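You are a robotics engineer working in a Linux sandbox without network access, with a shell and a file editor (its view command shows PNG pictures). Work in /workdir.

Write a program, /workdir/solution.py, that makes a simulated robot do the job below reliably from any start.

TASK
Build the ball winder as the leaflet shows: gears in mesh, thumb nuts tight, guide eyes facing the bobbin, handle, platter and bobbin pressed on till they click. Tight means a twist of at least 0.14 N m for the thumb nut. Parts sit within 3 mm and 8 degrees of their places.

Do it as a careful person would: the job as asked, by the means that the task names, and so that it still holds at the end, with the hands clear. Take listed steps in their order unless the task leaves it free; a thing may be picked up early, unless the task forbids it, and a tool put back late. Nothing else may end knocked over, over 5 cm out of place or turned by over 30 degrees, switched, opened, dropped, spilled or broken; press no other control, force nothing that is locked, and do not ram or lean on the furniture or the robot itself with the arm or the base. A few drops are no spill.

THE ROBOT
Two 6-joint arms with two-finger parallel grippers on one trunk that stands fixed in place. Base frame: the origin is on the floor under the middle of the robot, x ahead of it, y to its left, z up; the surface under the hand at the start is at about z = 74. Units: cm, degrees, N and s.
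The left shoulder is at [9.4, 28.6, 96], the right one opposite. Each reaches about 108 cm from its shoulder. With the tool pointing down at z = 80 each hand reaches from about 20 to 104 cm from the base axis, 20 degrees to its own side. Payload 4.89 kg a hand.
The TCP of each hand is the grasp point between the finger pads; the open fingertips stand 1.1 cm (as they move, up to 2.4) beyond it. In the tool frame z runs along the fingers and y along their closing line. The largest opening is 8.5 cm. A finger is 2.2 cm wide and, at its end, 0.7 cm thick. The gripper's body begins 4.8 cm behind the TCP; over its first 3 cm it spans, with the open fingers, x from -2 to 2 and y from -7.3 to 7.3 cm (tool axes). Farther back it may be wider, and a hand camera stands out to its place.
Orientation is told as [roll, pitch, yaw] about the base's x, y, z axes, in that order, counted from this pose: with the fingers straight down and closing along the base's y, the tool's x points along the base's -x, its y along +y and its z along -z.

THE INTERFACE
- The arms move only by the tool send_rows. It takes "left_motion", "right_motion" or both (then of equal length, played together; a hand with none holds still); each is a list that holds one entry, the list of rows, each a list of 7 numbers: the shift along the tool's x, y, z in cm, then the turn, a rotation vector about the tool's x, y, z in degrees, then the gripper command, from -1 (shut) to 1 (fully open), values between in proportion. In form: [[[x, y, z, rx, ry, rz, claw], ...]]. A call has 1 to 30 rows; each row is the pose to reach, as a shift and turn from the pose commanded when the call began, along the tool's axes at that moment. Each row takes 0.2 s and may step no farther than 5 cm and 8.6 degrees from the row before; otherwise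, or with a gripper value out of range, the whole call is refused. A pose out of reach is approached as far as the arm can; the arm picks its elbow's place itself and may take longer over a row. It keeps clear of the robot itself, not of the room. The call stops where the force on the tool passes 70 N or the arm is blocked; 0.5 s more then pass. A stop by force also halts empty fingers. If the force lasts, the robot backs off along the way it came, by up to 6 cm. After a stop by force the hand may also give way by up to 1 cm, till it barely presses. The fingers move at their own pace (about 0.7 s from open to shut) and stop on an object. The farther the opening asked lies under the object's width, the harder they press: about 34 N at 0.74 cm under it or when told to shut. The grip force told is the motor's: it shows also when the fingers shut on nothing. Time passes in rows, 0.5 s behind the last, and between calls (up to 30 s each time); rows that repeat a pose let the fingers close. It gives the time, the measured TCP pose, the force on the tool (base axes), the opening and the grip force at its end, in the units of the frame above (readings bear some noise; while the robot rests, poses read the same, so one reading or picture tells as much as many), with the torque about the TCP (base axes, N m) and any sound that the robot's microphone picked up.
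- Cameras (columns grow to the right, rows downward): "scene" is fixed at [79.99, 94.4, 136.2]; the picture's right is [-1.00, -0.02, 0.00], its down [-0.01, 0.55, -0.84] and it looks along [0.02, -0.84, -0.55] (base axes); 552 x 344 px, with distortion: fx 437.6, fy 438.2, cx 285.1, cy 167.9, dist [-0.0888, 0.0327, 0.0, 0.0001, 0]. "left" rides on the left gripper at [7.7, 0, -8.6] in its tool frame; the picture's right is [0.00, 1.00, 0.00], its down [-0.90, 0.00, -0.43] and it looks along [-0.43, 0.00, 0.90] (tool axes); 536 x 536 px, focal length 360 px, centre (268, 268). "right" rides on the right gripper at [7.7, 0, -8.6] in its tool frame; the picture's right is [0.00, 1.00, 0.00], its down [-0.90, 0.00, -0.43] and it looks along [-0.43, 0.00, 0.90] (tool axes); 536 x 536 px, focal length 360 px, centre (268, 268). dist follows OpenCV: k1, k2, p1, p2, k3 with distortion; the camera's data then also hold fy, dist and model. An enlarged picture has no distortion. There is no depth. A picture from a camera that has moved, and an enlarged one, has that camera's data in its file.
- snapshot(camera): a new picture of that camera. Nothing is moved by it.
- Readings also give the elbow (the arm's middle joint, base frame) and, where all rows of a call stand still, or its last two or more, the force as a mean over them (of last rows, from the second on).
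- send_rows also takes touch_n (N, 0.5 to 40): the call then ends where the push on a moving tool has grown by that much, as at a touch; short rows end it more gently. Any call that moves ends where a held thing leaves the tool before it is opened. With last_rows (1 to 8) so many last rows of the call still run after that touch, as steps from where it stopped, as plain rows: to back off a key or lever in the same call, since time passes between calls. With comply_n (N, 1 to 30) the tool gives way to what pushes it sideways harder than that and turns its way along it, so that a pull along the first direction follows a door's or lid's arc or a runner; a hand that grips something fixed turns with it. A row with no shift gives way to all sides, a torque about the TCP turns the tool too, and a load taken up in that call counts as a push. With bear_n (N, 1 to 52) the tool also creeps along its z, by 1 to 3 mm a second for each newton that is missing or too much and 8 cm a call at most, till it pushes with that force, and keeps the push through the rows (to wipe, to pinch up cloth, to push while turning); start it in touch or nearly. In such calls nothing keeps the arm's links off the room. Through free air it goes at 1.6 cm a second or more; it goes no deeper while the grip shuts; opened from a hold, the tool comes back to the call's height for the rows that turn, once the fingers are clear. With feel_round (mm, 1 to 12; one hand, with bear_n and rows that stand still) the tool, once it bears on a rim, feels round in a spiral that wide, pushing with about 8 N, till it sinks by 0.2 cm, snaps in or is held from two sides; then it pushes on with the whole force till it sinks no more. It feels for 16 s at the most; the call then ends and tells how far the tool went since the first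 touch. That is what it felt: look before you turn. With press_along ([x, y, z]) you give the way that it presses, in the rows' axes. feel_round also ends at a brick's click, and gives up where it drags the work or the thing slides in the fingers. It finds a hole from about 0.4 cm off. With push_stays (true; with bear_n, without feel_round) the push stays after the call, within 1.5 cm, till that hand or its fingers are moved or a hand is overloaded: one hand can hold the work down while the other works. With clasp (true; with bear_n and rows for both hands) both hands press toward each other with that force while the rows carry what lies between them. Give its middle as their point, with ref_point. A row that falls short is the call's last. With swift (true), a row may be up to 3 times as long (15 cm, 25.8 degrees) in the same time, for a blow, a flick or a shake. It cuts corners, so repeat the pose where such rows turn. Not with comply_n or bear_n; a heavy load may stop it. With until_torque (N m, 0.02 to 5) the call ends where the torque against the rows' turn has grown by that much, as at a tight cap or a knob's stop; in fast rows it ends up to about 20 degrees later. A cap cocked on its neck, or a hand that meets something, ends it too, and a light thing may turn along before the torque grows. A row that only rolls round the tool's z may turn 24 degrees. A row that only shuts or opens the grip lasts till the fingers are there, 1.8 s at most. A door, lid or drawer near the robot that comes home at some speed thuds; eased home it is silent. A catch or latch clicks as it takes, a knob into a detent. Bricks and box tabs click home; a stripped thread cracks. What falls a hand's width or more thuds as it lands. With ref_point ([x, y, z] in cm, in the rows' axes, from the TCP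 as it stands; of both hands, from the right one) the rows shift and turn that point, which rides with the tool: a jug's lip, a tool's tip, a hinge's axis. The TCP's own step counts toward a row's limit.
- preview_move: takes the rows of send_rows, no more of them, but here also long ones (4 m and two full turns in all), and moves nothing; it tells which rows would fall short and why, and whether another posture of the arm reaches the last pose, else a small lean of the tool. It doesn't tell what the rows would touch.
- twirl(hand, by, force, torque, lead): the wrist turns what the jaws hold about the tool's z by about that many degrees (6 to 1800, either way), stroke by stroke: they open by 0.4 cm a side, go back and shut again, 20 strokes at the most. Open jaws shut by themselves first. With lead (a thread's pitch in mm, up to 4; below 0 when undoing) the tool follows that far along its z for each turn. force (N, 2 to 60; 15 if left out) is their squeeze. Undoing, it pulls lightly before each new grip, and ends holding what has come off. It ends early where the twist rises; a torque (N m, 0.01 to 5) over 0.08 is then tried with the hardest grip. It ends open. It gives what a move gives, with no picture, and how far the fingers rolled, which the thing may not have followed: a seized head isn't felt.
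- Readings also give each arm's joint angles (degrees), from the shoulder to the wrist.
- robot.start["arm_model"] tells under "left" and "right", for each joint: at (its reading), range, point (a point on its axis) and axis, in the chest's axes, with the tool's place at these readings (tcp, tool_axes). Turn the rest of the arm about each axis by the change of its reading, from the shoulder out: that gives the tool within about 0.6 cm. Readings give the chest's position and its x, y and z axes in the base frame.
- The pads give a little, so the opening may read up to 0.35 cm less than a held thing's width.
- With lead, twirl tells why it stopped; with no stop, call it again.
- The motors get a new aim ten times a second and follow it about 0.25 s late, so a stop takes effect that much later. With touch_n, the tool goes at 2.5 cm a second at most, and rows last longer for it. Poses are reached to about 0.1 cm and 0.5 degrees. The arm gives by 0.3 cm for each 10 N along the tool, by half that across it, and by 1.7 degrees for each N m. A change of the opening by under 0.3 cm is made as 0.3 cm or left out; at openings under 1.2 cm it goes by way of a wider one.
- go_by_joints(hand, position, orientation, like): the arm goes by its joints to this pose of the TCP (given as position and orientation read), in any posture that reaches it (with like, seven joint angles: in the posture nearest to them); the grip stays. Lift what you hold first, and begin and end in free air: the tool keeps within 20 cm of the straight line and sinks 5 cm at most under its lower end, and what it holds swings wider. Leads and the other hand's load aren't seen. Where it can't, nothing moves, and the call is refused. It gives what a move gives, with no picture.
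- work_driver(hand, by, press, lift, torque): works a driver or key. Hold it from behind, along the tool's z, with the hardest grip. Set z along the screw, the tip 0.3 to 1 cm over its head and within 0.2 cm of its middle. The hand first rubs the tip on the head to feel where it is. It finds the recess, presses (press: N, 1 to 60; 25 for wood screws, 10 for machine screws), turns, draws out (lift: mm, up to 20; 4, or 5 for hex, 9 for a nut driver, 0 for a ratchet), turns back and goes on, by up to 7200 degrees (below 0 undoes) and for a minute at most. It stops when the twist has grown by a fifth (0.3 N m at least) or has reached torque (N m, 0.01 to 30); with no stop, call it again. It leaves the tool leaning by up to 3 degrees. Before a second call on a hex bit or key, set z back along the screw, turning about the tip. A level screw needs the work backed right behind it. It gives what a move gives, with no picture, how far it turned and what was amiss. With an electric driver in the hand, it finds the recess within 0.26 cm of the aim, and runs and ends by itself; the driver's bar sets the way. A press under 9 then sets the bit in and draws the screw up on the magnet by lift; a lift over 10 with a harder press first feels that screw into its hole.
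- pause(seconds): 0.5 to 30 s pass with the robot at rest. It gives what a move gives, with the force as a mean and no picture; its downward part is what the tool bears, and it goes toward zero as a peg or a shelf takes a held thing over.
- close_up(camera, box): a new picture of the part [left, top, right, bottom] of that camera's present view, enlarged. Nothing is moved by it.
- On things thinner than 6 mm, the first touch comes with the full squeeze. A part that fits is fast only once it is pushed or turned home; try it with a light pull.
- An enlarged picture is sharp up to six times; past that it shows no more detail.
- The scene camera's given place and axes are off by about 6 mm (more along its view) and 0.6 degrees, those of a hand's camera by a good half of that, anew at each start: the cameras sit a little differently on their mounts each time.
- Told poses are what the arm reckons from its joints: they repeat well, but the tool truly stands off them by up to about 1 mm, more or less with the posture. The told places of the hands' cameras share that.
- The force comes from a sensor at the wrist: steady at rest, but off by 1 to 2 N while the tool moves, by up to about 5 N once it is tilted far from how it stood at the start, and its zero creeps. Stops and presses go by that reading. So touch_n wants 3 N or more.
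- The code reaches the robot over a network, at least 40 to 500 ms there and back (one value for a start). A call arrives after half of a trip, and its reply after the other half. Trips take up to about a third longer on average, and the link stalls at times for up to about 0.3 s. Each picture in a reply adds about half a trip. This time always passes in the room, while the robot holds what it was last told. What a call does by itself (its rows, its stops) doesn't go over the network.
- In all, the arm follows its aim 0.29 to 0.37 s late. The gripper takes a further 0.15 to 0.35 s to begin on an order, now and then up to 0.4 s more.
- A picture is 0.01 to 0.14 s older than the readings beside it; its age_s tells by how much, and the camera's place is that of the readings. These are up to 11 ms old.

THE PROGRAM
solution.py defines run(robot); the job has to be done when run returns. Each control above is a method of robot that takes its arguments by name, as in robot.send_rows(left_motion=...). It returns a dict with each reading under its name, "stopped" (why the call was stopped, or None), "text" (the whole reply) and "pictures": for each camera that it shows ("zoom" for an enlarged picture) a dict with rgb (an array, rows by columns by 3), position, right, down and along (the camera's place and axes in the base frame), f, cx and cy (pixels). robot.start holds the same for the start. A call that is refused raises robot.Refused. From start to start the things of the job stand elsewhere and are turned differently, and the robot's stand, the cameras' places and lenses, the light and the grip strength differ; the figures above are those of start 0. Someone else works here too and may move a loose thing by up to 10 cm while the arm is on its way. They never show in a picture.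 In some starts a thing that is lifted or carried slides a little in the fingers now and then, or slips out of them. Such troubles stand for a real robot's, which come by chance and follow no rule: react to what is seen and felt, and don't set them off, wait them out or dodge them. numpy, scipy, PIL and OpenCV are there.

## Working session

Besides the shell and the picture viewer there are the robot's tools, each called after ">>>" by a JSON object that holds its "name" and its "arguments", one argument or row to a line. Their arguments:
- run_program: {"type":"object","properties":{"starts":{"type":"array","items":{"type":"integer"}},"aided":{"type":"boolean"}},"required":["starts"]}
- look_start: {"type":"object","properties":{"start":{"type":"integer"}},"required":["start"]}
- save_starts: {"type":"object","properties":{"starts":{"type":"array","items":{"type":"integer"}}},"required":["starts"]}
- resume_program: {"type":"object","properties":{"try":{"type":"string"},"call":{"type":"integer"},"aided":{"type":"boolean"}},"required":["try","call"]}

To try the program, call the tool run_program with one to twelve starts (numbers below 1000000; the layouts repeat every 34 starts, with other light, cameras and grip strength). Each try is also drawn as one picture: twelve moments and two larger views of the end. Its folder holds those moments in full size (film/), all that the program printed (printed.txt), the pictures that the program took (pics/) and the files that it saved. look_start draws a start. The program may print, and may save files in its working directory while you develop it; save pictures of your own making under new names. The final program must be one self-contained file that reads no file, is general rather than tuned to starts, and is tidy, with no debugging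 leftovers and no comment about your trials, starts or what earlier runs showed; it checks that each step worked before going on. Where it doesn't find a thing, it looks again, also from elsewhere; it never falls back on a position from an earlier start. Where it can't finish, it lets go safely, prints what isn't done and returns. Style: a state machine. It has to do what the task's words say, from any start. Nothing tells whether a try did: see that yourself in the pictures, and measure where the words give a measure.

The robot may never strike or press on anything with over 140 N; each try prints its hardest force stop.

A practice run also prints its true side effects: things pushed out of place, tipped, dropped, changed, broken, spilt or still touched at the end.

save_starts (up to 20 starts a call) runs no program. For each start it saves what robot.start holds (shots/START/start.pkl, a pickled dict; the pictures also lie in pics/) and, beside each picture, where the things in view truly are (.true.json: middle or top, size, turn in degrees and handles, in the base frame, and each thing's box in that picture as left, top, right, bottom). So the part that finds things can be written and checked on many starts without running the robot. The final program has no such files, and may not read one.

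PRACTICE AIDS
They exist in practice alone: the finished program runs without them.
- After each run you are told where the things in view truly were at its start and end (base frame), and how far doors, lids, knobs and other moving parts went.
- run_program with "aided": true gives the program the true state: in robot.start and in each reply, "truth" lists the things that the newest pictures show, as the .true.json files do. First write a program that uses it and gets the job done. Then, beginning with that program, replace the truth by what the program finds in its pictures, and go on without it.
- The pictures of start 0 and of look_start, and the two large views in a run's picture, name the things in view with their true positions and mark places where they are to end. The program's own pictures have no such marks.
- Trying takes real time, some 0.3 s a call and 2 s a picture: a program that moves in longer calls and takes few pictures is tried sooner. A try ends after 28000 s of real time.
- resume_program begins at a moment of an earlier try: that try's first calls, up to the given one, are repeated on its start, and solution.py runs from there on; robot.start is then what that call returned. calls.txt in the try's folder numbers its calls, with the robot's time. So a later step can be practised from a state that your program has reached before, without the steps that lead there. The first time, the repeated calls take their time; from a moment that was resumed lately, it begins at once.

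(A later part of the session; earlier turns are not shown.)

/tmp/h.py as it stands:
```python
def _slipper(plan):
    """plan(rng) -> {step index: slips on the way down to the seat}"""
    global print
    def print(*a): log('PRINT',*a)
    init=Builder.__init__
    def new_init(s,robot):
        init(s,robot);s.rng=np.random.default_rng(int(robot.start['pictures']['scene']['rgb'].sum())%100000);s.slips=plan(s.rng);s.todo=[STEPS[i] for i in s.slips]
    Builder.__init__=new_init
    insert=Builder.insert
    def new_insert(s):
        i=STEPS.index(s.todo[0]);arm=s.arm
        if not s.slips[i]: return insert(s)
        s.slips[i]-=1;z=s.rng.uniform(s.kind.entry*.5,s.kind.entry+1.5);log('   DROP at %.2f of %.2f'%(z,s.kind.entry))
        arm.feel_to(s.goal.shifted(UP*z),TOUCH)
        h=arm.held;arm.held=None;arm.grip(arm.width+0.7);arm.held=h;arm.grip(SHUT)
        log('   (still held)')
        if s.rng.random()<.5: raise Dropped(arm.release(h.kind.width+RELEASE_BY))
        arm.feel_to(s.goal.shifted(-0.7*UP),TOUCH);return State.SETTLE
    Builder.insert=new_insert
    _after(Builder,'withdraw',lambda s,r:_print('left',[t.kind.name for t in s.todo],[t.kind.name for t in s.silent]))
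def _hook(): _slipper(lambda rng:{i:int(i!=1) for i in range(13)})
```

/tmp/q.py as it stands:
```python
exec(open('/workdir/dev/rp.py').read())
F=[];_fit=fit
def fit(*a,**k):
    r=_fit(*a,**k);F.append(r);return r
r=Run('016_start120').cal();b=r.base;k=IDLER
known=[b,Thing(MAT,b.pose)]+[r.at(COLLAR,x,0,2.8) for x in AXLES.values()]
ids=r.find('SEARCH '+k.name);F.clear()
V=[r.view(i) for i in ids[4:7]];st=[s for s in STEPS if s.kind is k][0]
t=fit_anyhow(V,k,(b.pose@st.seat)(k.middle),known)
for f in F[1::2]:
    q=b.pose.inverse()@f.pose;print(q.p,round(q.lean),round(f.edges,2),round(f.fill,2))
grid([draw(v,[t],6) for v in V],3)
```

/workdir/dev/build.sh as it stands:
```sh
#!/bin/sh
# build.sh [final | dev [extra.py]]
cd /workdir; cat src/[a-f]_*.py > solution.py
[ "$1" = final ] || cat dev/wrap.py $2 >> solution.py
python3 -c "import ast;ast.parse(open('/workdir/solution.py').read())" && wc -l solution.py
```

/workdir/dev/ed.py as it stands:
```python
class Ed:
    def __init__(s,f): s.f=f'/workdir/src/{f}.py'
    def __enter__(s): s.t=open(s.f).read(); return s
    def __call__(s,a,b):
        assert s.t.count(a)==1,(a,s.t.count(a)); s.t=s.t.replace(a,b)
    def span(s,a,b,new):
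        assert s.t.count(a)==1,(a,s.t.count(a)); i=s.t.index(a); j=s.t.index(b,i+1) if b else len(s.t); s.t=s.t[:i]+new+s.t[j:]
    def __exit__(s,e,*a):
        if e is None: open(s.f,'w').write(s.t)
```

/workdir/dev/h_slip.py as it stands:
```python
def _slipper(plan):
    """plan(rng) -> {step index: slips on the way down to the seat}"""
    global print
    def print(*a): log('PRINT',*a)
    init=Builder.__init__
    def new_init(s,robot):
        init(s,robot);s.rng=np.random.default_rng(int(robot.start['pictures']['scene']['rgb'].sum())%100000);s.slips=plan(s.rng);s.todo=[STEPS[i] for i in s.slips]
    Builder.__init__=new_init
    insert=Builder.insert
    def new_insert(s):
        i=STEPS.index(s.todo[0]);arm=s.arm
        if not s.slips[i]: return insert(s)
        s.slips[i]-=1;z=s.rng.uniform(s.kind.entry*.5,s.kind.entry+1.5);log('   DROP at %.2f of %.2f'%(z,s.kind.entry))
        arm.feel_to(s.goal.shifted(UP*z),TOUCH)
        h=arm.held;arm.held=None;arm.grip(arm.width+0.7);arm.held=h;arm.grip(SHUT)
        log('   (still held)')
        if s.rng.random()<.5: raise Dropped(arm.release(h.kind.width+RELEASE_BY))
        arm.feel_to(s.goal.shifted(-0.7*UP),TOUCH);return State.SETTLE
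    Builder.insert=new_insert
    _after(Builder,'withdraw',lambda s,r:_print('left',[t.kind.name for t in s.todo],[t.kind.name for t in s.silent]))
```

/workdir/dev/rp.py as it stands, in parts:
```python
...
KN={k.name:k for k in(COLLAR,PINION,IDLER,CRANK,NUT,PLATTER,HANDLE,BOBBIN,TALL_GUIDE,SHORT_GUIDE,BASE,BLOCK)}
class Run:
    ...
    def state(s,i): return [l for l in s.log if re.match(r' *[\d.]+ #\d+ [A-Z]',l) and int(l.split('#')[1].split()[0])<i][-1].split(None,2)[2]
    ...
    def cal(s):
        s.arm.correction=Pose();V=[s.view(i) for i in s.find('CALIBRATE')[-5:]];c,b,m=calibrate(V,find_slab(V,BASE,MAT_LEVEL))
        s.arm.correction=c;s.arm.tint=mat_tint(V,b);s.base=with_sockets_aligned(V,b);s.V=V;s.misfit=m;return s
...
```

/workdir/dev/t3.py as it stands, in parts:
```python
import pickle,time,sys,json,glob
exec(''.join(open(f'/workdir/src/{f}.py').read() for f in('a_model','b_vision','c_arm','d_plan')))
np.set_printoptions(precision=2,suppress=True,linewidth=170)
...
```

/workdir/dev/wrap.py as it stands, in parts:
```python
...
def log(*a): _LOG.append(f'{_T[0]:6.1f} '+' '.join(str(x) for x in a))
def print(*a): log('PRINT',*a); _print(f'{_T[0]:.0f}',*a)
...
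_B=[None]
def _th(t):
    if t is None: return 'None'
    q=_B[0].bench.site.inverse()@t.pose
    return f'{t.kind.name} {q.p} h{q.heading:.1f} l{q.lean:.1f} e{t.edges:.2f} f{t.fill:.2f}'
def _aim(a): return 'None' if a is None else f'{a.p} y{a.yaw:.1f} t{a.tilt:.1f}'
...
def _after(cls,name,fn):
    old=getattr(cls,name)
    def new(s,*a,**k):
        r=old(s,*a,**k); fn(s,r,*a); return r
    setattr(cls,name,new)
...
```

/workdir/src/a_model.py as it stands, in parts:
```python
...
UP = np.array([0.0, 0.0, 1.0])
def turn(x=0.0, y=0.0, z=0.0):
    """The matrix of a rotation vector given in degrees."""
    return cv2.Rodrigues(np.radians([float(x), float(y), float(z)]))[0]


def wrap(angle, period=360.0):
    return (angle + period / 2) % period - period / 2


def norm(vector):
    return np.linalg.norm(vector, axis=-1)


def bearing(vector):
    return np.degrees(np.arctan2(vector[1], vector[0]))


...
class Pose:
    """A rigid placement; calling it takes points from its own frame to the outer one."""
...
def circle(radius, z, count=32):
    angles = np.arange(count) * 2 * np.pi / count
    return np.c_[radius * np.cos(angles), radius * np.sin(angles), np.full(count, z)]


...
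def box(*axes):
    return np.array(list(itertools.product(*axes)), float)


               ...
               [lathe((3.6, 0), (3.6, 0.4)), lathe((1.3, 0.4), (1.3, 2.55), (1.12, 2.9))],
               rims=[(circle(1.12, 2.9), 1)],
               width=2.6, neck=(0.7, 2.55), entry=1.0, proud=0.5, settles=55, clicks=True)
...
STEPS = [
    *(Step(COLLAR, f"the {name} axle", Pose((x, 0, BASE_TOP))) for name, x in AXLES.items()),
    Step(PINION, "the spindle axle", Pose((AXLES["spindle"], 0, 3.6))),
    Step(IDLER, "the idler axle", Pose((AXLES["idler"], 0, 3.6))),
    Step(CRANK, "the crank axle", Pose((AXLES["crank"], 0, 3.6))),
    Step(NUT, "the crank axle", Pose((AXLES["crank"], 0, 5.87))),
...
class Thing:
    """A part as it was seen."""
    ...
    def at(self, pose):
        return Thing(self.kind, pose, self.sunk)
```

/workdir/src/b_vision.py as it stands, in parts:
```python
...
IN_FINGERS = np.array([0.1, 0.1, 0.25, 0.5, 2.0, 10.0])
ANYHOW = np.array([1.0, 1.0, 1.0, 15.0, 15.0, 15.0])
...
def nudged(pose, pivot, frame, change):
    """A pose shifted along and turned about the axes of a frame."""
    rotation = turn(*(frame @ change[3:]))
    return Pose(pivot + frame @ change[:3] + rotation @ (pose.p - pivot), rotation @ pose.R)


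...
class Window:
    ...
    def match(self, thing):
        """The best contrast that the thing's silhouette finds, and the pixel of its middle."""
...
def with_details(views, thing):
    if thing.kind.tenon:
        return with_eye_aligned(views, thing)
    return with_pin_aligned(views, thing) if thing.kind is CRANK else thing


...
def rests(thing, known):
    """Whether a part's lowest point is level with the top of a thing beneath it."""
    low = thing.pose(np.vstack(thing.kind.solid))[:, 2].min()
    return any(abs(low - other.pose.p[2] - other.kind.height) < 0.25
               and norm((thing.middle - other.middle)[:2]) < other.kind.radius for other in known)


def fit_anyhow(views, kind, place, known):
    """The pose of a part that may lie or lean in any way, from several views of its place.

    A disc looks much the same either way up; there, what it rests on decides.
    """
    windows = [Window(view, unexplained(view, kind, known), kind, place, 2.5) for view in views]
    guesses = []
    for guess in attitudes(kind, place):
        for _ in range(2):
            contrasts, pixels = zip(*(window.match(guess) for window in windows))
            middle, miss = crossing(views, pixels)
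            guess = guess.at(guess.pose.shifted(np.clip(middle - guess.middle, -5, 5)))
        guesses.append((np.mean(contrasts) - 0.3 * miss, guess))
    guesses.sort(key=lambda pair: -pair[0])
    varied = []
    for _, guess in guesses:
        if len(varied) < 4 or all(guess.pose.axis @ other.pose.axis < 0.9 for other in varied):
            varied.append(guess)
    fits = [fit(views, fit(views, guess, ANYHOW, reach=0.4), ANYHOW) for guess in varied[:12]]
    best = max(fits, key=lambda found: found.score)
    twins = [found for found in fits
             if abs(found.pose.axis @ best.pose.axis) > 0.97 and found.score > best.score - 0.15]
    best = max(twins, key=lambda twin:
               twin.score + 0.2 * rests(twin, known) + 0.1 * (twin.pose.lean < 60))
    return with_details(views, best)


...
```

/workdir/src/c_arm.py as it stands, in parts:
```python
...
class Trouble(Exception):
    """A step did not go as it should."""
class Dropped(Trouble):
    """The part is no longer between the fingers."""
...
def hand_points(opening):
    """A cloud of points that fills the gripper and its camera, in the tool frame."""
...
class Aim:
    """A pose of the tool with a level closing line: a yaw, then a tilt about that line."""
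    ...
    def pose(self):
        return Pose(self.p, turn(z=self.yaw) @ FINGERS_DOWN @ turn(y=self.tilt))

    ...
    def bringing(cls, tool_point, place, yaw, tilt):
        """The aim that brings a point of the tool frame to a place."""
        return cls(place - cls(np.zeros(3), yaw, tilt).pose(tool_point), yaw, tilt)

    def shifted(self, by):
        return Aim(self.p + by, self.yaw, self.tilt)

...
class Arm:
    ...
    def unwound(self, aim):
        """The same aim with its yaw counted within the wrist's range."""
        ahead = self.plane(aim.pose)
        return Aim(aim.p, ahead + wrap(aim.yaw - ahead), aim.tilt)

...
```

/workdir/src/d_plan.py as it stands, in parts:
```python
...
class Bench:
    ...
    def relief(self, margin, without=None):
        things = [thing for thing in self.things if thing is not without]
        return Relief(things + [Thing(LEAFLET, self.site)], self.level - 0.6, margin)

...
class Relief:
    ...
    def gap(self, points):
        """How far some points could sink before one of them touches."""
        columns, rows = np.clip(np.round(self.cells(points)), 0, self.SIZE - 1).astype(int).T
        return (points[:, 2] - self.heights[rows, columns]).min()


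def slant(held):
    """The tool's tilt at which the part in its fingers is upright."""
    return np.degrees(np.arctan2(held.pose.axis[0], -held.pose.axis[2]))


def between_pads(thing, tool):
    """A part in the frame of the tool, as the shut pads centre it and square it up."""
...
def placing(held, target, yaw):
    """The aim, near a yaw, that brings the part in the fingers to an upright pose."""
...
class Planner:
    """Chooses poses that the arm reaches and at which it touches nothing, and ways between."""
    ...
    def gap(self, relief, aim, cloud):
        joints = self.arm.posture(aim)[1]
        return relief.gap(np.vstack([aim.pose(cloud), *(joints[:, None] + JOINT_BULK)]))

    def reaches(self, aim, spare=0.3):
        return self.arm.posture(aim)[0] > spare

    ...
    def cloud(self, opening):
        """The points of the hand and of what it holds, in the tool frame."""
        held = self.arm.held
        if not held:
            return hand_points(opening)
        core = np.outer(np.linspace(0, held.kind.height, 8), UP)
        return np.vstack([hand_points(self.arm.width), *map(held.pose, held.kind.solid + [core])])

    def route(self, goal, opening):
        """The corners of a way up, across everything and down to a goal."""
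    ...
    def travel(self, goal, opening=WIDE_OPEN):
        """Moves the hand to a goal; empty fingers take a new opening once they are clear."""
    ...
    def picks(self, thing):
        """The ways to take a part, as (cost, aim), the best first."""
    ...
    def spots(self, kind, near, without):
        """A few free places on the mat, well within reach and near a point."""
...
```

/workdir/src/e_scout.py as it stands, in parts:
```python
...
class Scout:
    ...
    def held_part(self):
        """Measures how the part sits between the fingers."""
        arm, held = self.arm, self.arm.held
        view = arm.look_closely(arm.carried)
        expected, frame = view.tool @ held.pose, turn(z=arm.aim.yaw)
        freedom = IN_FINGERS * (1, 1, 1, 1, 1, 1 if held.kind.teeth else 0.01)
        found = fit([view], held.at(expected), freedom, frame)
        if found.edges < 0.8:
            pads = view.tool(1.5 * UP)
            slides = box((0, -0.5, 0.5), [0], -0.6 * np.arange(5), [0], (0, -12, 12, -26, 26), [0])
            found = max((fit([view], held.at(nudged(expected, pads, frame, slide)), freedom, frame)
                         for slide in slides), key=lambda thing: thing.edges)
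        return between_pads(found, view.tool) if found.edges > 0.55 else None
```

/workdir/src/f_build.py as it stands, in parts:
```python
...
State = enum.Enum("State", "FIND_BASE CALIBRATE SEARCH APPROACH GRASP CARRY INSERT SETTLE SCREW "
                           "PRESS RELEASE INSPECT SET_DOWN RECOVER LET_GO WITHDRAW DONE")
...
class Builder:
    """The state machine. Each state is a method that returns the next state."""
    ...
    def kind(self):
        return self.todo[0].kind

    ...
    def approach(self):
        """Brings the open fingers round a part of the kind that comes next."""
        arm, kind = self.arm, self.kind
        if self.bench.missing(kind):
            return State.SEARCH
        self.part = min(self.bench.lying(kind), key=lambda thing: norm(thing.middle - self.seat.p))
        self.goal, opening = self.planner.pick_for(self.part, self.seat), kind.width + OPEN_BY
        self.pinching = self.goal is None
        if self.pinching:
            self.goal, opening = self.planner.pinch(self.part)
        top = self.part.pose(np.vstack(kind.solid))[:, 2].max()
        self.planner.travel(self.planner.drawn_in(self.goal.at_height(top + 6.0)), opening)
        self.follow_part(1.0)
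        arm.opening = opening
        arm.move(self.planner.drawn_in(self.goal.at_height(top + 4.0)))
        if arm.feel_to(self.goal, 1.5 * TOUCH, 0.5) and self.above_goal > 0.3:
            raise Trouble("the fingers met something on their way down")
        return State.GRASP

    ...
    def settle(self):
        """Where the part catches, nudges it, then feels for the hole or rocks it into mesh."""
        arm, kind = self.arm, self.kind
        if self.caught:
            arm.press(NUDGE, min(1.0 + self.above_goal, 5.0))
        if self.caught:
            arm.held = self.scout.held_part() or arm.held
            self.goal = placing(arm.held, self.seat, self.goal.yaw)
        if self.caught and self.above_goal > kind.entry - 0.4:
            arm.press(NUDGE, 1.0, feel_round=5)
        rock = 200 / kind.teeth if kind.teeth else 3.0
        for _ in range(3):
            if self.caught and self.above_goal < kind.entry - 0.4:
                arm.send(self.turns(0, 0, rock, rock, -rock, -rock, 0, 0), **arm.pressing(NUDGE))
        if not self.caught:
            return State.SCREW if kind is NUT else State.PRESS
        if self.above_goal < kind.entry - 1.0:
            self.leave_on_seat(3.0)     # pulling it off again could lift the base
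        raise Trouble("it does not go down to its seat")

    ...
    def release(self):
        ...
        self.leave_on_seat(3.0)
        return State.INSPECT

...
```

View /tmp/a.png

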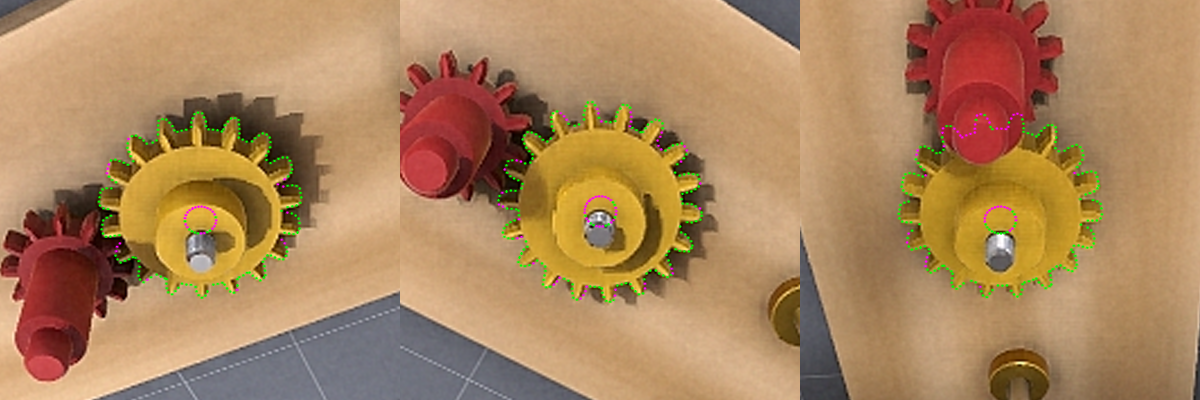

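```bash
cd /workdir && cat > /tmp/e.py <<'E'
exec(open('/workdir/dev/ed.py').read())
with Ed('b_vision') as e:
    e('''def fit_anyhow(''','''def turned_over(thing):
    """The same part the other way up, with its widest piece in the same place."""
    points = np.vstack(thing.kind.pieces)
    waist = points[norm(points[:, :2]) > thing.kind.radius - 0.01, 2].mean()
    return thing.at(thing.pose @ Pose(2 * waist * UP, turn(x=180)))


def fit_anyhow(''')
    e.span('''        if len(varied) < 4 or''','''    return with_details(views, best)''','''        if (len(varied) < 5 or guess.pose.lean < 1
                or all(guess.pose.axis @ other.pose.axis < 0.92 for other in varied)):
            varied.append(guess)
    fits = [fit(views, fit(views, guess, ANYHOW, reach=0.4), ANYHOW) for guess in varied[:15]]
    best = max(fits, key=lambda found: found.score)
    twin = fit(views, turned_over(best), ANYHOW)
    if twin.score > best.score - 0.15:
        best = max(best, twin, key=lambda found:
                   found.score + 0.2 * rests(found, known) + 0.1 * (found.pose.lean < 60))
''')
E
python3 /tmp/e.py; sed -i 's/^for f in F\[1::2\]/for f in F[1::2]+F[-1:]+[t]/' /tmp/q.py; python3 /tmp/q.py | tail -4
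sed -i 's/z=s.rng.uniform(s.kind.entry\*.5,s.kind.entry+1.5)/z=s.rng.uniform(s.kind.entry-.2,s.kind.entry+1.5)/' dev/h_slip.py
(cat dev/h_slip.py; echo "def _hook(): MESHES_WITH.clear(); _slipper(lambda rng:{0:0,2:0,3:0,5:0,6:1,8:1,9:1,10:1,11:1,12:1})") > /tmp/h.py && dev/build.sh dev /tmp/h.py
```

```text
[-0.33 -0.24  4.6 ] 44 0.39 0.5
[-0.77  0.13  3.41] 87 0.38 0.43
[-0.24 -0.02  3.55] 0 0.81 0.84
[-0.24 -0.02  3.55] 0 0.81 0.84
1917 solution.py
```

>>> {"name": "run_program", "arguments": {
  "starts": [124,125,126,127,128]
}}

```text
start 124: the program ran to its end; ended at 835 s after 368 calls; force stops 0; side effects: none; picture: runs/017_start124/film.png
truly, at the start (base frame, cm): winder base middle [84.2, 11.9, 78.0], turned -135.0 degrees; thrust collar middle [83.5, 31.0, 75.0], turned -135.0 degrees; thrust collar middle [79.3, 26.8, 75.0], turned -135.0 degrees; thrust collar middle [75.0, 22.5, 75.0], turned -135.0 degrees; crank gear middle [105.4, 27.5, 75.8], turned -135.0 degrees; idler gear middle [94.1, 36.0, 75.7], turned -135.0 degrees; spindle pinion middle [101.9, 42.3, 77.2], turned -135.0 degrees; short yarn guide middle [68.3, -8.2, 79.1], turned -135.0 degrees; tall yarn guide middle [63.4, -13.2, 81.1], turned -135.0 degrees; thumb nut middle [70.1, 17.6, 75.3], turned -135.0 degrees; thumb nut middle [65.5, 13.0, 75.3], turned -135.0 degrees; crank handle middle [113.2, 36.7, 77.3], turned -135.0 degrees; bobbin platter middle [59.1, 3.1, 76.0], turned -135.0 degrees; winder bobbin middle [51.7, -5.0, 78.7], turned -135.0 degrees; guide block middle [65.8, -10.7, 75.6], turned -135.0 degrees
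truly, at the end (base frame, cm): winder base middle [84.2, 11.9, 78.0], turned -135.0 degrees; thrust collar middle [83.5, 31.0, 75.0], turned -135.0 degrees; crank gear middle [89.7, 17.4, 79.4], turned -161.0 degrees; idler gear middle [94.1, 36.0, 75.7], turned -135.0 degrees; spindle pinion middle [81.2, 8.9, 80.8], turned -135.0 degrees; short yarn guide middle [73.2, 5.7, 79.9], turned -135.0 degrees; tall yarn guide middle [78.0, 0.9, 81.9], turned -134.0 degrees; thumb nut middle [89.7, 17.4, 81.2], turned -132.0 degrees; thumb nut middle [65.5, 13.0, 75.3], turned -135.0 degrees; crank handle middle [92.8, 18.5, 81.9], turned 166.0 degrees; bobbin platter middle [81.2, 8.9, 83.9], turned -139.0 degrees; winder bobbin middle [81.2, 8.9, 87.0], turned -137.0 degrees
left [] []
cpu 64

start 125: the program ran to its end; ended at 919 s after 435 calls; force stops 0; side effects: none; picture: runs/017_start125/film.png
truly, at the start (base frame, cm): winder base middle [84.2, 11.9, 78.0], turned -135.0 degrees; thrust collar middle [83.5, 31.0, 75.0], turned -135.0 degrees; thrust collar middle [79.3, 26.8, 75.0], turned -135.0 degrees; thrust collar middle [75.0, 22.5, 75.0], turned -135.0 degrees; crank gear middle [105.4, 27.5, 75.8], turned -135.0 degrees; idler gear middle [94.1, 36.0, 75.7], turned -135.0 degrees; spindle pinion middle [101.9, 42.3, 77.2], turned -135.0 degrees; short yarn guide middle [68.3, -8.2, 79.1], turned -135.0 degrees; tall yarn guide middle [63.4, -13.2, 81.1], turned -135.0 degrees; thumb nut middle [70.1, 17.6, 75.3], turned -135.0 degrees; thumb nut middle [65.5, 13.0, 75.3], turned -135.0 degrees; crank handle middle [113.2, 36.7, 77.3], turned -135.0 degrees; bobbin platter middle [59.1, 3.1, 76.0], turned -135.0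 degrees; winder bobbin middle [51.7, -5.0, 78.7], turned -135.0 degrees; guide block middle [65.8, -10.7, 75.6], turned -135.0 degrees
truly, at the end (base frame, cm): winder base middle [84.2, 11.9, 78.0], turned -135.0 degrees; thrust collar middle [83.5, 31.0, 75.0], turned -135.0 degrees; crank gear middle [89.7, 17.5, 79.4], turned -150.0 degrees; idler gear middle [94.1, 36.0, 75.7], turned -135.0 degrees; spindle pinion middle [81.2, 8.9, 80.8], turned -135.0 degrees; short yarn guide middle [73.3, 5.7, 79.9], turned -135.0 degrees; tall yarn guide middle [78.1, 0.9, 81.9], turned -135.0 degrees; thumb nut middle [89.7, 17.5, 81.2], turned -124.0 degrees; thumb nut middle [65.5, 13.0, 75.3], turned -135.0 degrees; crank handle middle [92.6, 19.1, 81.9], turned -140.0 degrees; bobbin platter middle [81.2, 8.9, 83.9], turned -139.0 degrees; winder bobbin middle [81.2, 8.9, 87.0], turned -134.0 degrees
left [] []
cpu 76

start 126: the program ran to its end; ended at 911 s after 429 calls; force stops 0; side effects: none; picture: runs/017_start126/film.png
truly, at the start (base frame, cm): winder base middle [84.2, 11.9, 78.0], turned -135.0 degrees; thrust collar middle [83.5, 31.0, 75.0], turned -135.0 degrees; thrust collar middle [79.3, 26.8, 75.0], turned -135.0 degrees; thrust collar middle [75.0, 22.5, 75.0], turned -135.0 degrees; crank gear middle [105.4, 27.5, 75.8], turned -135.0 degrees; idler gear middle [94.1, 36.0, 75.7], turned -135.0 degrees; spindle pinion middle [101.9, 42.3, 77.2], turned -135.0 degrees; short yarn guide middle [68.3, -8.2, 79.1], turned -135.0 degrees; tall yarn guide middle [63.4, -13.2, 81.1], turned -135.0 degrees; thumb nut middle [70.1, 17.6, 75.3], turned -135.0 degrees; thumb nut middle [65.5, 13.0, 75.3], turned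 -135.0 degrees; crank handle middle [113.2, 36.7, 77.3], turned -135.0 degrees; bobbin platter middle [59.1, 3.1, 76.0], turned -135.0 degrees; winder bobbin middle [51.7, -5.0, 78.7], turned -135.0 degrees; guide block middle [65.8, -10.7, 75.6], turned -135.0 degrees
truly, at the end (base frame, cm): winder base middle [84.2, 11.9, 78.0], turned -135.0 degrees; thrust collar middle [83.5, 31.0, 75.0], turned -135.0 degrees; crank gear middle [89.7, 17.4, 79.4], turned -149.0 degrees; idler gear middle [94.1, 36.0, 75.7], turned -135.0 degrees; spindle pinion middle [81.2, 8.9, 80.8], turned -135.0 degrees; short yarn guide middle [73.2, 5.7, 79.9], turned -135.0 degrees; tall yarn guide middle [78.0, 0.9, 81.9], turned -135.0 degrees; thumb nut middle [89.7, 17.4, 81.2], turned -132.0 degrees; thumb nut middle [65.5, 13.0, 75.3], turned -135.0 degrees; crank handle middle [92.5, 19.2, 81.9], turned -158.0 degrees; bobbin platter middle [81.2, 8.9, 83.9], turned -141.0 degrees; winder bobbin middle [81.2, 8.9, 87.0], turned -136.0 degrees
left [] []
cpu 83

start 127: the program ran to its end; ended at 901 s after 359 calls; force stops 0; side effects: none; picture: runs/017_start127/film.png
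truly, at the start (base frame, cm): winder base middle [84.2, 11.9, 78.0], turned -135.0 degrees; thrust collar middle [83.5, 31.0, 75.0], turned -135.0 degrees; thrust collar middle [79.3, 26.8, 75.0], turned -135.0 degrees; thrust collar middle [75.0, 22.5, 75.0], turned -135.0 degrees; crank gear middle [105.4, 27.5, 75.8], turned -135.0 degrees; idler gear middle [94.1, 36.0, 75.7], turned -135.0 degrees; spindle pinion middle [101.9, 42.3, 77.2], turned -135.0 degrees; short yarn guide middle [68.3, -8.2, 79.1], turned -135.0 degrees; tall yarn guide middle [63.4, -13.2, 81.1], turned -135.0 degrees; thumb nut middle [70.1, 17.6, 75.3], turned -135.0 degrees; thumb nut middle [65.5, 13.0, 75.3], turned -135.0 degrees; crank handle middle [113.2, 36.7, 77.3], turned -135.0 degrees; bobbin platter middle [59.1, 3.1, 76.0], turned -135.0 degrees; winder bobbin middle [51.7, -5.0, 78.7], turned -135.0 degrees; guide block middle [65.8, -10.7, 75.6], turned -135.0 degrees
truly, at the end (base frame, cm): winder base middle [84.2, 12.0, 78.0], turned -135.0 degrees; thrust collar middle [83.5, 31.0, 75.0], turned -135.0 degrees; crank gear middle [89.7, 17.5, 79.4], turned -140.0 degrees; idler gear middle [94.1, 36.0, 75.7], turned -135.0 degrees; spindle pinion middle [81.1, 8.9, 80.8], turned 76.0 degrees; short yarn guide middle [73.2, 5.8, 79.9], turned -135.0 degrees; tall yarn guide middle [77.9, 1.0, 81.9], turned -135.0 degrees; thumb nut middle [89.7, 17.5, 81.2], turned -126.0 degrees; thumb nut middle [65.5, 13.0, 75.3], turned -135.0 degrees; crank handle middle [92.2, 19.6, 81.9], turned -141.0 degrees; bobbin platter middle [81.1, 8.9, 83.9], turned -139.0 degrees; winder bobbin middle [81.1, 9.0, 87.1], turned -132.0 degrees
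left [] []
cpu 53

start 128: the program ran to its end; ended at 1096 s after 486 calls; force stops 0; side effects: none; picture: runs/017_start128/film.png
truly, at the start (base frame, cm): winder base middle [84.2, 11.9, 78.0], turned -135.0 degrees; thrust collar middle [83.5, 31.0, 75.0], turned -135.0 degrees; thrust collar middle [79.3, 26.8, 75.0], turned -135.0 degrees; thrust collar middle [75.0, 22.5, 75.0], turned -135.0 degrees; crank gear middle [105.4, 27.5, 75.8], turned -135.0 degrees; idler gear middle [94.1, 36.0, 75.7], turned -135.0 degrees; spindle pinion middle [101.9, 42.3, 77.2], turned -135.0 degrees; short yarn guide middle [68.3, -8.2, 79.1], turned -135.0 degrees; tall yarn guide middle [63.4, -13.2, 81.1], turned -135.0 degrees; thumb nut middle [70.1, 17.6, 75.3], turned -135.0 degrees; thumb nut middle [65.5, 13.0, 75.3], turned -135.0 degrees; crank handle middle [113.2, 36.7, 77.3], turned -135.0 degrees; bobbin platter middle [59.1, 3.1, 76.0], turned -135.0 degrees; winder bobbin middle [51.7, -5.0, 78.7], turned -135.0 degrees; guide block middle [65.8, -10.7, 75.6], turned -135.0 degrees; grey project board middle [82.1, 14.1, 74.3], turned -135.0 degrees
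truly, at the end (base frame, cm): winder base middle [84.9, 12.1, 78.0], turned -138.0 degrees; thrust collar middle [83.6, 31.0, 75.0], turned -135.0 degrees; crank gear middle [90.8, 17.3, 79.4], turned -124.0 degrees; idler gear middle [94.2, 36.0, 75.7], turned -135.0 degrees; spindle pinion middle [81.7, 9.2, 80.8], turned -144.0 degrees; short yarn guide middle [73.5, 6.5, 79.9], turned -139.0 degrees; tall yarn guide middle [78.1, 1.4, 81.9], turned -139.0 degrees; thumb nut middle [90.7, 17.3, 81.2], turned -128.0 degrees; thumb nut middle [65.5, 13.0, 75.3], turned -135.0 degrees; crank handle middle [92.6, 20.0, 81.9], turned -121.0 degrees; bobbin platter middle [81.7, 9.2, 83.9], turned -149.0 degrees; winder bobbin middle [81.7, 9.3, 87.1], turned -148.0 degrees
left [] []
cpu 86
```

```bash
cd /workdir; for n in 124 125 126 127 128; do echo == $n; grep -E "PRINT|anyhow|pinch|sits False|feel_round|shift (inf|[1-9]|0.[2-9])" runs/017_start$n/log.txt | grep -v "INSERT.*slipped" | sed -E 's/send_rows.*feel_round.*(went since)/feel \1/' | cut -c1-150 | head -30; done
```

```text
== 124
 138.2    anyhow thrust collar [ 4.29 -0.02  2.83] h62.7 l1.4 e0.80 f0.71
 496.8    anyhow bobbin platter [ 4.33 -0.01  7.89] h-105.9 l0.2 e0.94 f0.90
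 582.2    anyhow crank handle [-10.86   1.35   4.72] h146.4 l0.5 e0.97 f0.68
 615.0    anyhow crank handle [-10.78   1.44   4.61] h137.7 l0.6 e0.98 f0.68
 675.8    anyhow winder bobbin [4.29 0.09 8.48] h130.4 l0.3 e0.95 f0.91
 764.4    anyhow tall yarn guide [12.17  3.48  1.14] h179.1 l0.1 e0.85 f0.74
 834.5 PRINT The ball winder is built.
== 125
 221.5    anyhow thumb nut [-7.82  0.03  6.63] h-160.8 l1.5 e0.85 f0.85
 464.2    anyhow bobbin platter [4.29 0.01 8.  ] h-45.6 l0.1 e0.93 f0.95
 543.9    anyhow crank handle [-11.05   0.76   4.71] h142.0 l0.4 e0.98 f0.70
 574.3    anyhow crank handle [-10.98   0.85   4.57] h138.6 l0.3 e0.97 f0.71
 630.8    anyhow winder bobbin [4.29 0.03 8.49] h133.2 l0.2 e0.96 f0.91
 715.3    anyhow tall yarn guide [12.14  3.5   1.15] h179.8 l0.1 e0.87 f0.73
 783.0 PRINT APPROACH (short yarn guide): it is no longer where it was
 819.2    anyhow short yarn guide [12.16 -3.78  2.7 ] h179.9 l53.9 e0.85 f0.82
 835.0    sits False short yarn guide [12.18 -3.63  2.7 ] h179.8 l53.9 e0.85 f0.82 [-0.02 -0.23  1.5 ]
 866.9    anyhow short yarn guide [20.83 -9.94  0.74] h15.1 l88.4 e0.94 f0.89
 866.9 PRINT SET_DOWN (short yarn guide): it was set down for a better grip
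 918.8 PRINT The ball winder is built.
== 126
 220.8    anyhow thumb nut [-7.81  0.03  6.61] h132.0 l3.8 e0.69 f0.88
 462.8    anyhow bobbin platter [4.31 0.02 8.38] h-42.8 l179.5 e1.00 f0.95
 474.6    anyhow bobbin platter [5.59 0.92 6.75] h-159.7 l57.9 e0.27 f0.30
 486.4    anyhow bobbin platter [4.44 0.91 6.24] h-111.5 l46.0 e0.32 f0.43
 498.6    anyhow bobbin platter [4.9  5.63 2.65] h93.3 l104.4 e0.28 f0.05
 498.6 PRINT SEARCH (bobbin platter): it is not in sight
 537.4    anyhow bobbin platter [4.31 0.04 8.37] h-45.7 l179.6 e0.99 f0.94
 549.5    anyhow bobbin platter [3.05 3.14 5.97] h127.1 l118.7 e0.36 f0.27
 561.7    anyhow bobbin platter [4.29 0.03 7.91] h-101.5 l0.2 e0.88 f0.94
 642.2    anyhow crank handle [-11.04   0.63   4.61] h137.2 l0.5 e0.90 f0.69
 672.3    anyhow crank handle [-11.02   0.78   4.5 ] h129.5 l0.6 e0.94 f0.67
 774.0    anyhow tall yarn guide [12.15  3.47  1.06] h177.7 l0.2 e0.81 f0.70
 844.7 PRINT APPROACH (short yarn guide): it is no longer where it was
 882.0    anyhow short yarn guide [12.27 -3.34  1.06] h179.2 l0.9 e0.81 f0.66
 910.8 PRINT The ball winder is built.
== 127
 257.0    anyhow thumb nut [-7.83  0.01  6.61] h-42.8 l1.3 e0.82 f0.87
 513.6    anyhow bobbin platter [ 4.3  -0.01  7.96] h-45.4 l0.2 e0.91 f0.91
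 602.6    anyhow crank handle [-11.15   0.17   4.67] h130.7 l0.3 e0.97 f0.72
 729.5      #281 feel went since the first touch: [-0.19, 0.51, -0.32]']
 729.5 PRINT SETTLE (tall yarn guide): it does not go down to its seat
 748.0 PRINT CARRY (tall yarn guide): it has turned in the fingers
 793.5      #305 feel went since the first touch: [0.42, -0.27, -0.26]']
 793.5 PRINT SETTLE (tall yarn guide): it does not go down to its seat
 811.8 PRINT CARRY (tall yarn guide): it has turned in the fingers
 900.6 PRINT The ball winder is built.
== 128
 241.2    anyhow thumb nut [-7.78  0.04  6.64] h66.7 l1.5 e0.80 f0.88
 491.0    anyhow bobbin platter [4.36 0.03 7.98] h-45.1 l0.2 e0.93 f0.94
 577.1    anyhow crank handle [-11.09   0.24   4.67] h128.7 l0.4 e0.96 f0.70
 695.0      #280 feel went since the first touch: [0.44, 0.2, -0.23]']
 695.0 PRINT SETTLE (tall yarn guide): it does not go down to its seat
 712.1 PRINT CARRY (tall yarn guide): it slipped out of the fingers
 753.1    anyhow tall yarn guide [ 7.03  3.65 13.46] h44.4 l91.5 e0.28 f-0.00
 773.8    anyhow tall yarn guide [0.76 6.48 3.41] h-82.0 l89.2 e0.83 f0.80
 796.7 PRINT SET_DOWN (tall yarn guide): it slipped out of the fingers
 802.4    base winder base [ 0.08  0.01 -0.  ] h-0.4 l0.0 e0.24 f0.54 shift inf
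 830.0 PRINT APPROACH (tall yarn guide): it lies where the fingers cannot take it
 869.7    anyhow tall yarn guide [0.26 8.67 3.39] h-168.2 l88.7 e0.77 f0.74
 914.5    anyhow tall yarn guide [31.86 -6.15  0.73] h-156.9 l89.6 e0.92 f0.89
 914.5 PRINT SET_DOWN (tall yarn guide): it was set down for a better grip
1011.5 PRINT APPROACH (short yarn guide): it is no longer where it was
1050.2    anyhow short yarn guide [-36.98 -26.65   1.4 ] h83.2 l91.7 e0.27 f0.02
1064.7    anyhow short yarn guide [11.39 -3.71  1.12] h176.0 l0.3 e0.80 f0.71
1095.9 PRINT The ball winder is built.
```

```bash
cd /workdir && awk '$1>690 && $1<850' runs/017_start127/log.txt | grep -E "held|felt|pressed|DROP|PRINT" | cut -c1-150; echo; awk '$1>655 && $1<800' runs/017_start128/log.txt | grep -E "held|felt|pressed|DROP|PRINT|follow|left the" | cut -c1-170
```

```text
 698.3    held [-0.07 -0.    9.1 ] slant 0.3 spin 180.0 -> [-0.05  0.    8.97] slant 0.8 spin -180.0 e0.99/0.99
 698.3    DROP at 2.72 of 1.60
 701.4    felt False off goal [0.03 0.05 2.75] [78.08  1.1  87.57] y45.0 t0.8
 705.3    (still held)
 706.8    felt True off goal [0.05 0.03 2.73] [78.13  1.13 87.58] y44.9 t1.0
 711.7    pressed [0.   0.02 2.72]
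 711.7    held [-0.05  0.    8.97] slant 0.8 spin -180.0 -> [0.35 0.   9.48] slant -2.6 spin 180.0 e0.87/0.87
 729.5    pressed [-0.09  0.64  1.88]
 729.5 PRINT SETTLE (tall yarn guide): it does not go down to its seat
 748.0    held [0.35 0.   9.48] slant -2.6 spin 180.0 -> [2.44 0.   9.99] slant -14.2 spin 180.0 e0.60/0.98
 748.0 PRINT CARRY (tall yarn guide): it has turned in the fingers
 767.1    held [2.44 0.   9.99] slant -14.2 spin 180.0 -> [ 2.33  0.   10.1 ] slant -14.2 spin 180.0 e0.85/0.85
 771.2    felt True off goal [ 0.04 -0.06  2.46] [77.86  0.93 88.7 ] y44.7 t-14.3
 775.7    pressed [ 0.04 -0.04  2.44]
 775.7    held [ 2.33  0.   10.1 ] slant -14.2 spin 180.0 -> [ 1.95  0.   10.09] slant -11.7 spin 180.0 e0.93/0.93
 793.5    pressed [ 0.42 -0.34  2.25]
 793.5 PRINT SETTLE (tall yarn guide): it does not go down to its seat
 811.8    held [ 1.95  0.   10.09] slant -11.7 spin 180.0 -> [ 0.6   0.   10.87] slant -1.7 spin 180.0 e0.57/1.00
 811.8 PRINT CARRY (tall yarn guide): it has turned in the fingers
 831.3    held [ 0.6   0.   10.87] slant -1.7 spin 180.0 -> [ 0.65  0.   10.77] slant -1.5 spin 180.0 e1.00/1.00
 837.0    felt True off goal [-0.01  0.01  0.17] [78.22  1.41 86.83] y45.1 t-1.6
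 839.0    pressed [ 0.02 -0.02  0.16]

 656.6    felt False off goal [-0.01  0.05  0.06] [ 63.33 -13.21  84.05] y44.6 t0.0
 656.6    follow tall yarn guide [32.44  2.96  0.4 ] h179.9 l0.0 e0.88 f0.69 goal [ 63.36 -13.13  84.05] y44.9 t0.0
 665.3    held [-0.07 -0.    9.02] slant 0.2 spin -180.0 -> [-0.1  -0.    8.89] slant 0.9 spin -180.0 e0.99/0.99
 665.3    DROP at 2.45 of 1.60
 668.3    felt False off goal [-0.   -0.01  2.48] [77.99  0.91 87.13] y45.0 t0.9
 671.6    (still held)
 672.9    felt True off goal [-0.   -0.01  2.49] [77.99  0.9  87.18] y44.9 t0.7
 677.3    pressed [ 0.03 -0.03  2.48]
 677.3    held [-0.1  -0.    8.89] slant 0.9 spin -180.0 -> [0.28 0.   9.21] slant -2.9 spin 180.0 e0.87/0.87
 695.0    pressed [0.6  0.33 1.92]
 695.0 PRINT SETTLE (tall yarn guide): it does not go down to its seat
 710.2      #287 send_rows {} [78.11, 2.32, 101.17] F [0.7, 0.0, 0.0] w 0.0 ['stopped in row 12 (left hand): the held thing left the tool']
 712.1 PRINT CARRY (tall yarn guide): it slipped out of the fingers
 786.0    follow tall yarn guide [0.86 6.47 3.41] h-82.6 l89.2 e0.76 f0.58 goal [86.54 12.38 80.2 ] y-120.6 t-11.0
 790.1    felt False off goal [-0.    0.01 -0.05] [86.54 12.38 80.2 ] y-120.6 t-11.0
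 790.1    follow tall yarn guide [0.89 6.43 3.41] h-83.0 l89.2 e0.84 f0.52 goal [86.54 12.41 80.2 ] y-121.1 t-11.0
 795.0      #329 send_rows {} [86.38, 12.48, 83.5] F [-0.7, -0.1, 0.8] w 0.0 ['stopped in row 4 (left hand): the held thing left the tool']
 796.7 PRINT SET_DOWN (tall yarn guide): it slipped out of the fingers
```

```bash
cd /workdir && cat > dev/hp.py <<'E'
exec(open('/workdir/dev/rp.py').read())
def parse(t):
    m=re.match(r'\[(.*)\] slant (\S+) spin (\S+)',t.strip());p=np.array(m[1].split(),float);R=turn(y=180-float(m[2]))
    a=min(np.arange(0,360,.25),key=lambda a:abs(wrap(bearing((R@turn(z=a))[:,0])-float(m[3]))));return Pose(p,R@turn(z=a))
def cases(pat,names=None):
    for d in sorted(glob.glob('/workdir/runs/'+pat)):
        r=Run(os.path.basename(d)).cal()
        ids=[i for i in r.idx if r.R[i][0]=='close_up' and r.state(i).split()[0] in('CARRY','SETTLE')]
        ls=[l for l in r.log if '   held [' in l];assert len(ls)==len(ids)
        for i,l in zip(ids,ls):
            k=KN[r.state(i).split(None,1)[1]]
            if names and k not in names: continue
            yield r,i,Thing(k,parse(l.split('held ')[1].split('->')[0])),l
if __name__=='__main__':
  for r,i,held,l in cases(sys.argv[1]):
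    view=r.view(i);expected,frame=view.tool@held.pose,turn(z=r.arm.aim.yaw)
    freedom=IN_FINGERS*(1,1,1,1,1,1 if held.kind.teeth else .01)
    f0=fit([view],held.at(expected),freedom,frame)
    if f0.edges>.96: continue
    pads=view.tool(1.5*UP)
    slides=box((0,-.5,.5),[0],-.6*np.arange(5),[0],(0,-6,6,-14,14,-26,26),[0])
    t0=time.time();f1=max((fit([view],held.at(nudged(expected,pads,frame,s)),freedom,frame) for s in slides),key=lambda t:t.edges)
    a,b=between_pads(f0,view.tool),between_pads(f1,view.tool)
    print(r.d[-3:],l.split()[0],held.kind.name[:12],a.pose.p-held.pose.p,'%.1f e%.2f |'%(slant(a),f0.edges),b.pose.p-held.pose.p,'%.1f e%.2f'%(slant(b),f1.edges),'%.0fs'%(time.time()-t0))
E
(python3 dev/hp.py '017_start12[78]' > /tmp/o1 &  python3 dev/hp.py '010_start10[0-4]' > /tmp/o2; wait); cat /tmp/o1 /tmp/o2
```

```text
127 661.1 winder bobbi [ 0.08  0.   -0.  ] -2.6 e0.37 | [0.13 0.   2.94] 0.8 e0.93 2s
127 711.7 tall yarn gu [0.4 0.  0.5] -2.6 e0.85 | [0.55 0.   1.34] -3.9 e0.98 2s
127 748.0 tall yarn gu [ 0.76  0.   -0.29] -6.5 e0.45 | [1.69 0.   1.52] -9.7 e1.00 2s
127 767.1 tall yarn gu [-0.11  0.    0.1 ] -14.1 e0.85 | [-1.01  0.    0.95] -5.7 e1.00 2s
127 775.7 tall yarn gu [-0.38  0.   -0.01] -11.7 e0.93 | [-0.97  0.    0.9 ] -5.6 e1.00 2s
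127 811.8 tall yarn gu [-0.25  0.    0.09] -10.4 e0.77 | [-1.28  0.    0.55] -1.2 e1.00 2s
127 881.2 short yarn g [ 0.07  0.   -0.08] -4.8 e0.64 | [ 0.02 -0.    1.31] -2.4 e0.88 2s
128 197.4 thumb nut [-0.04 -0.   -0.01] -0.2 e0.95 | [-0.14 -0.    0.08] 1.4 e0.98 7s
128 632.0 winder bobbi [0.05 0.   0.34] -1.5 e0.43 | [0.04 0.   2.49] -0.4 e1.00 2s
128 677.3 tall yarn gu [0.38 0.   0.32] -2.9 e0.87 | [0.08 0.   1.92] 1.8 e0.99 2s
```

```bash
cd /workdir && cat > /tmp/e.py <<'E'
exec(open('/workdir/dev/ed.py').read())
with Ed('a_model') as e:
    e("rims=[(circle(1.12, 2.9), 1)],","rims=[(circle(1.12, 2.9), 1), (circle(0.62, 0), -1)],")
with Ed('b_vision') as e:
    e("best.score - 0.15:","best.score - 0.2:")
    e("0.2 * rests(found, known) + 0.1 * (found","0.3 * rests(found, known) + 0.12 * (found")
with Ed('e_scout') as e:
    e.span("        if found.edges < 0.8:","        return between_pads",'''        if found.edges < 0.95:
            slides = box((0, -0.5, 0.5), [0], -0.6 * np.arange(6),
                         [0], (0, -6, 6, -14, 14, -26, 26), [0])
            guesses = (nudged(expected, view.tool(1.5 * UP), frame, slide) for slide in slides)
            slid = max((fit([view], held.at(guess), freedom, frame) for guess in guesses),
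                       key=lambda thing: thing.edges)
            found = slid if slid.edges > found.edges + 0.04 else found
''')
with Ed('f_build') as e:
    e('''            arm.held = self.scout.held_part() or arm.held
            self.goal = placing(arm.held, self.seat, self.goal.yaw)
        if self.caught and self.above_goal > kind.entry - 0.4:
''','''            arm.held = self.scout.held_part() or held
            self.goal = placing(arm.held, self.seat, self.goal.yaw)
        if self.caught and self.above_goal > kind.entry - 0.4:
            if norm(arm.held.pose.p - held.pose.p) > 0.35:
                raise Trouble("it has slid in the fingers")
''')
    e('''        arm, kind = self.arm, self.kind
        if self.caught:''','''        arm, kind, held = self.arm, self.kind, self.arm.held
        if self.caught:''')
E
python3 /tmp/e.py
cat > dev/h_flip.py <<'E'
def _flipper(plan):
    """plan -> {step index: throw it down upside down}"""
    global print
    def print(*a): log('PRINT',*a)
    init=Builder.__init__
    def new_init(s,robot):
        init(s,robot);s.rng=np.random.default_rng(int(robot.start['pictures']['scene']['rgb'].sum())%100000);s.flips=dict(plan);s.todo=[STEPS[i] for i in s.flips]
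    Builder.__init__=new_init
    pf=Planner.pick_for
    def new_pf(P,thing,seat):
        s=_B[0]
        if not s.flips[STEPS.index(s.todo[0])]: return pf(P,thing,seat)
        return max(P.picks(thing),key=lambda o:2*o[1].tilt-o[0])[1]
    Planner.pick_for=new_pf
    carry=Builder.carry
    def new_carry(s):
        i=STEPS.index(s.todo[0]);arm=s.arm;P=s.planner
        if not s.flips[i]: return carry(s)
        s.flips[i]-=1;held=arm.held;spot=P.spots(held.kind,s.bench.site((0,-12,0)),None)[0];rel=s.bench.relief(.8);cloud=P.cloud(8.5);cloud=np.vstack([cloud,hand_points(8.5)]);opts=[]
        for yaw in range(0,360,15):
            for tilt in range(-110,-69,10):
                a=arm.unwound(Aim.bringing(held.middle,spot,yaw,tilt));a=a.shifted(UP*(.5-P.gap(rel,a,cloud)))
                if P.reaches(a,2): opts.append((a.p[2]+tilt*.25,a))
        for _,a in sorted(opts,key=lambda o:o[0]):
            try: P.route(a,8.5);break
            except Trouble: pass
        P.travel(a);log('   DROP',_aim(a),_th(arm.carried));raise Dropped(arm.release(8.5))
    Builder.carry=new_carry
    sb=Builder.after_setback
    def new_sb(s,state,trouble):
        n=sb(s,state,trouble)
        if s.setbacks>7 and len(s.todo)>1 and not s.arm.held:
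            k=s.todo.pop(0).kind;_print('GAVE UP',k.name);s.setbacks=0;return State.RECOVER
        return n
    Builder.after_setback=new_sb
    _after(Builder,'withdraw',lambda s,r:_print('left',[t.kind.name for t in s.todo]))
_after(Planner,'pinch',lambda s,r,*a:log('   pinch',_aim(r[0]),r[1]))
E
(cat dev/h_flip.py; echo "def _hook(): _flipper({1:0,2:0,3:0,4:1,8:1,7:1})") > /tmp/h.py && dev/build.sh dev /tmp/h.py
```

```text
1938 solution.py
```

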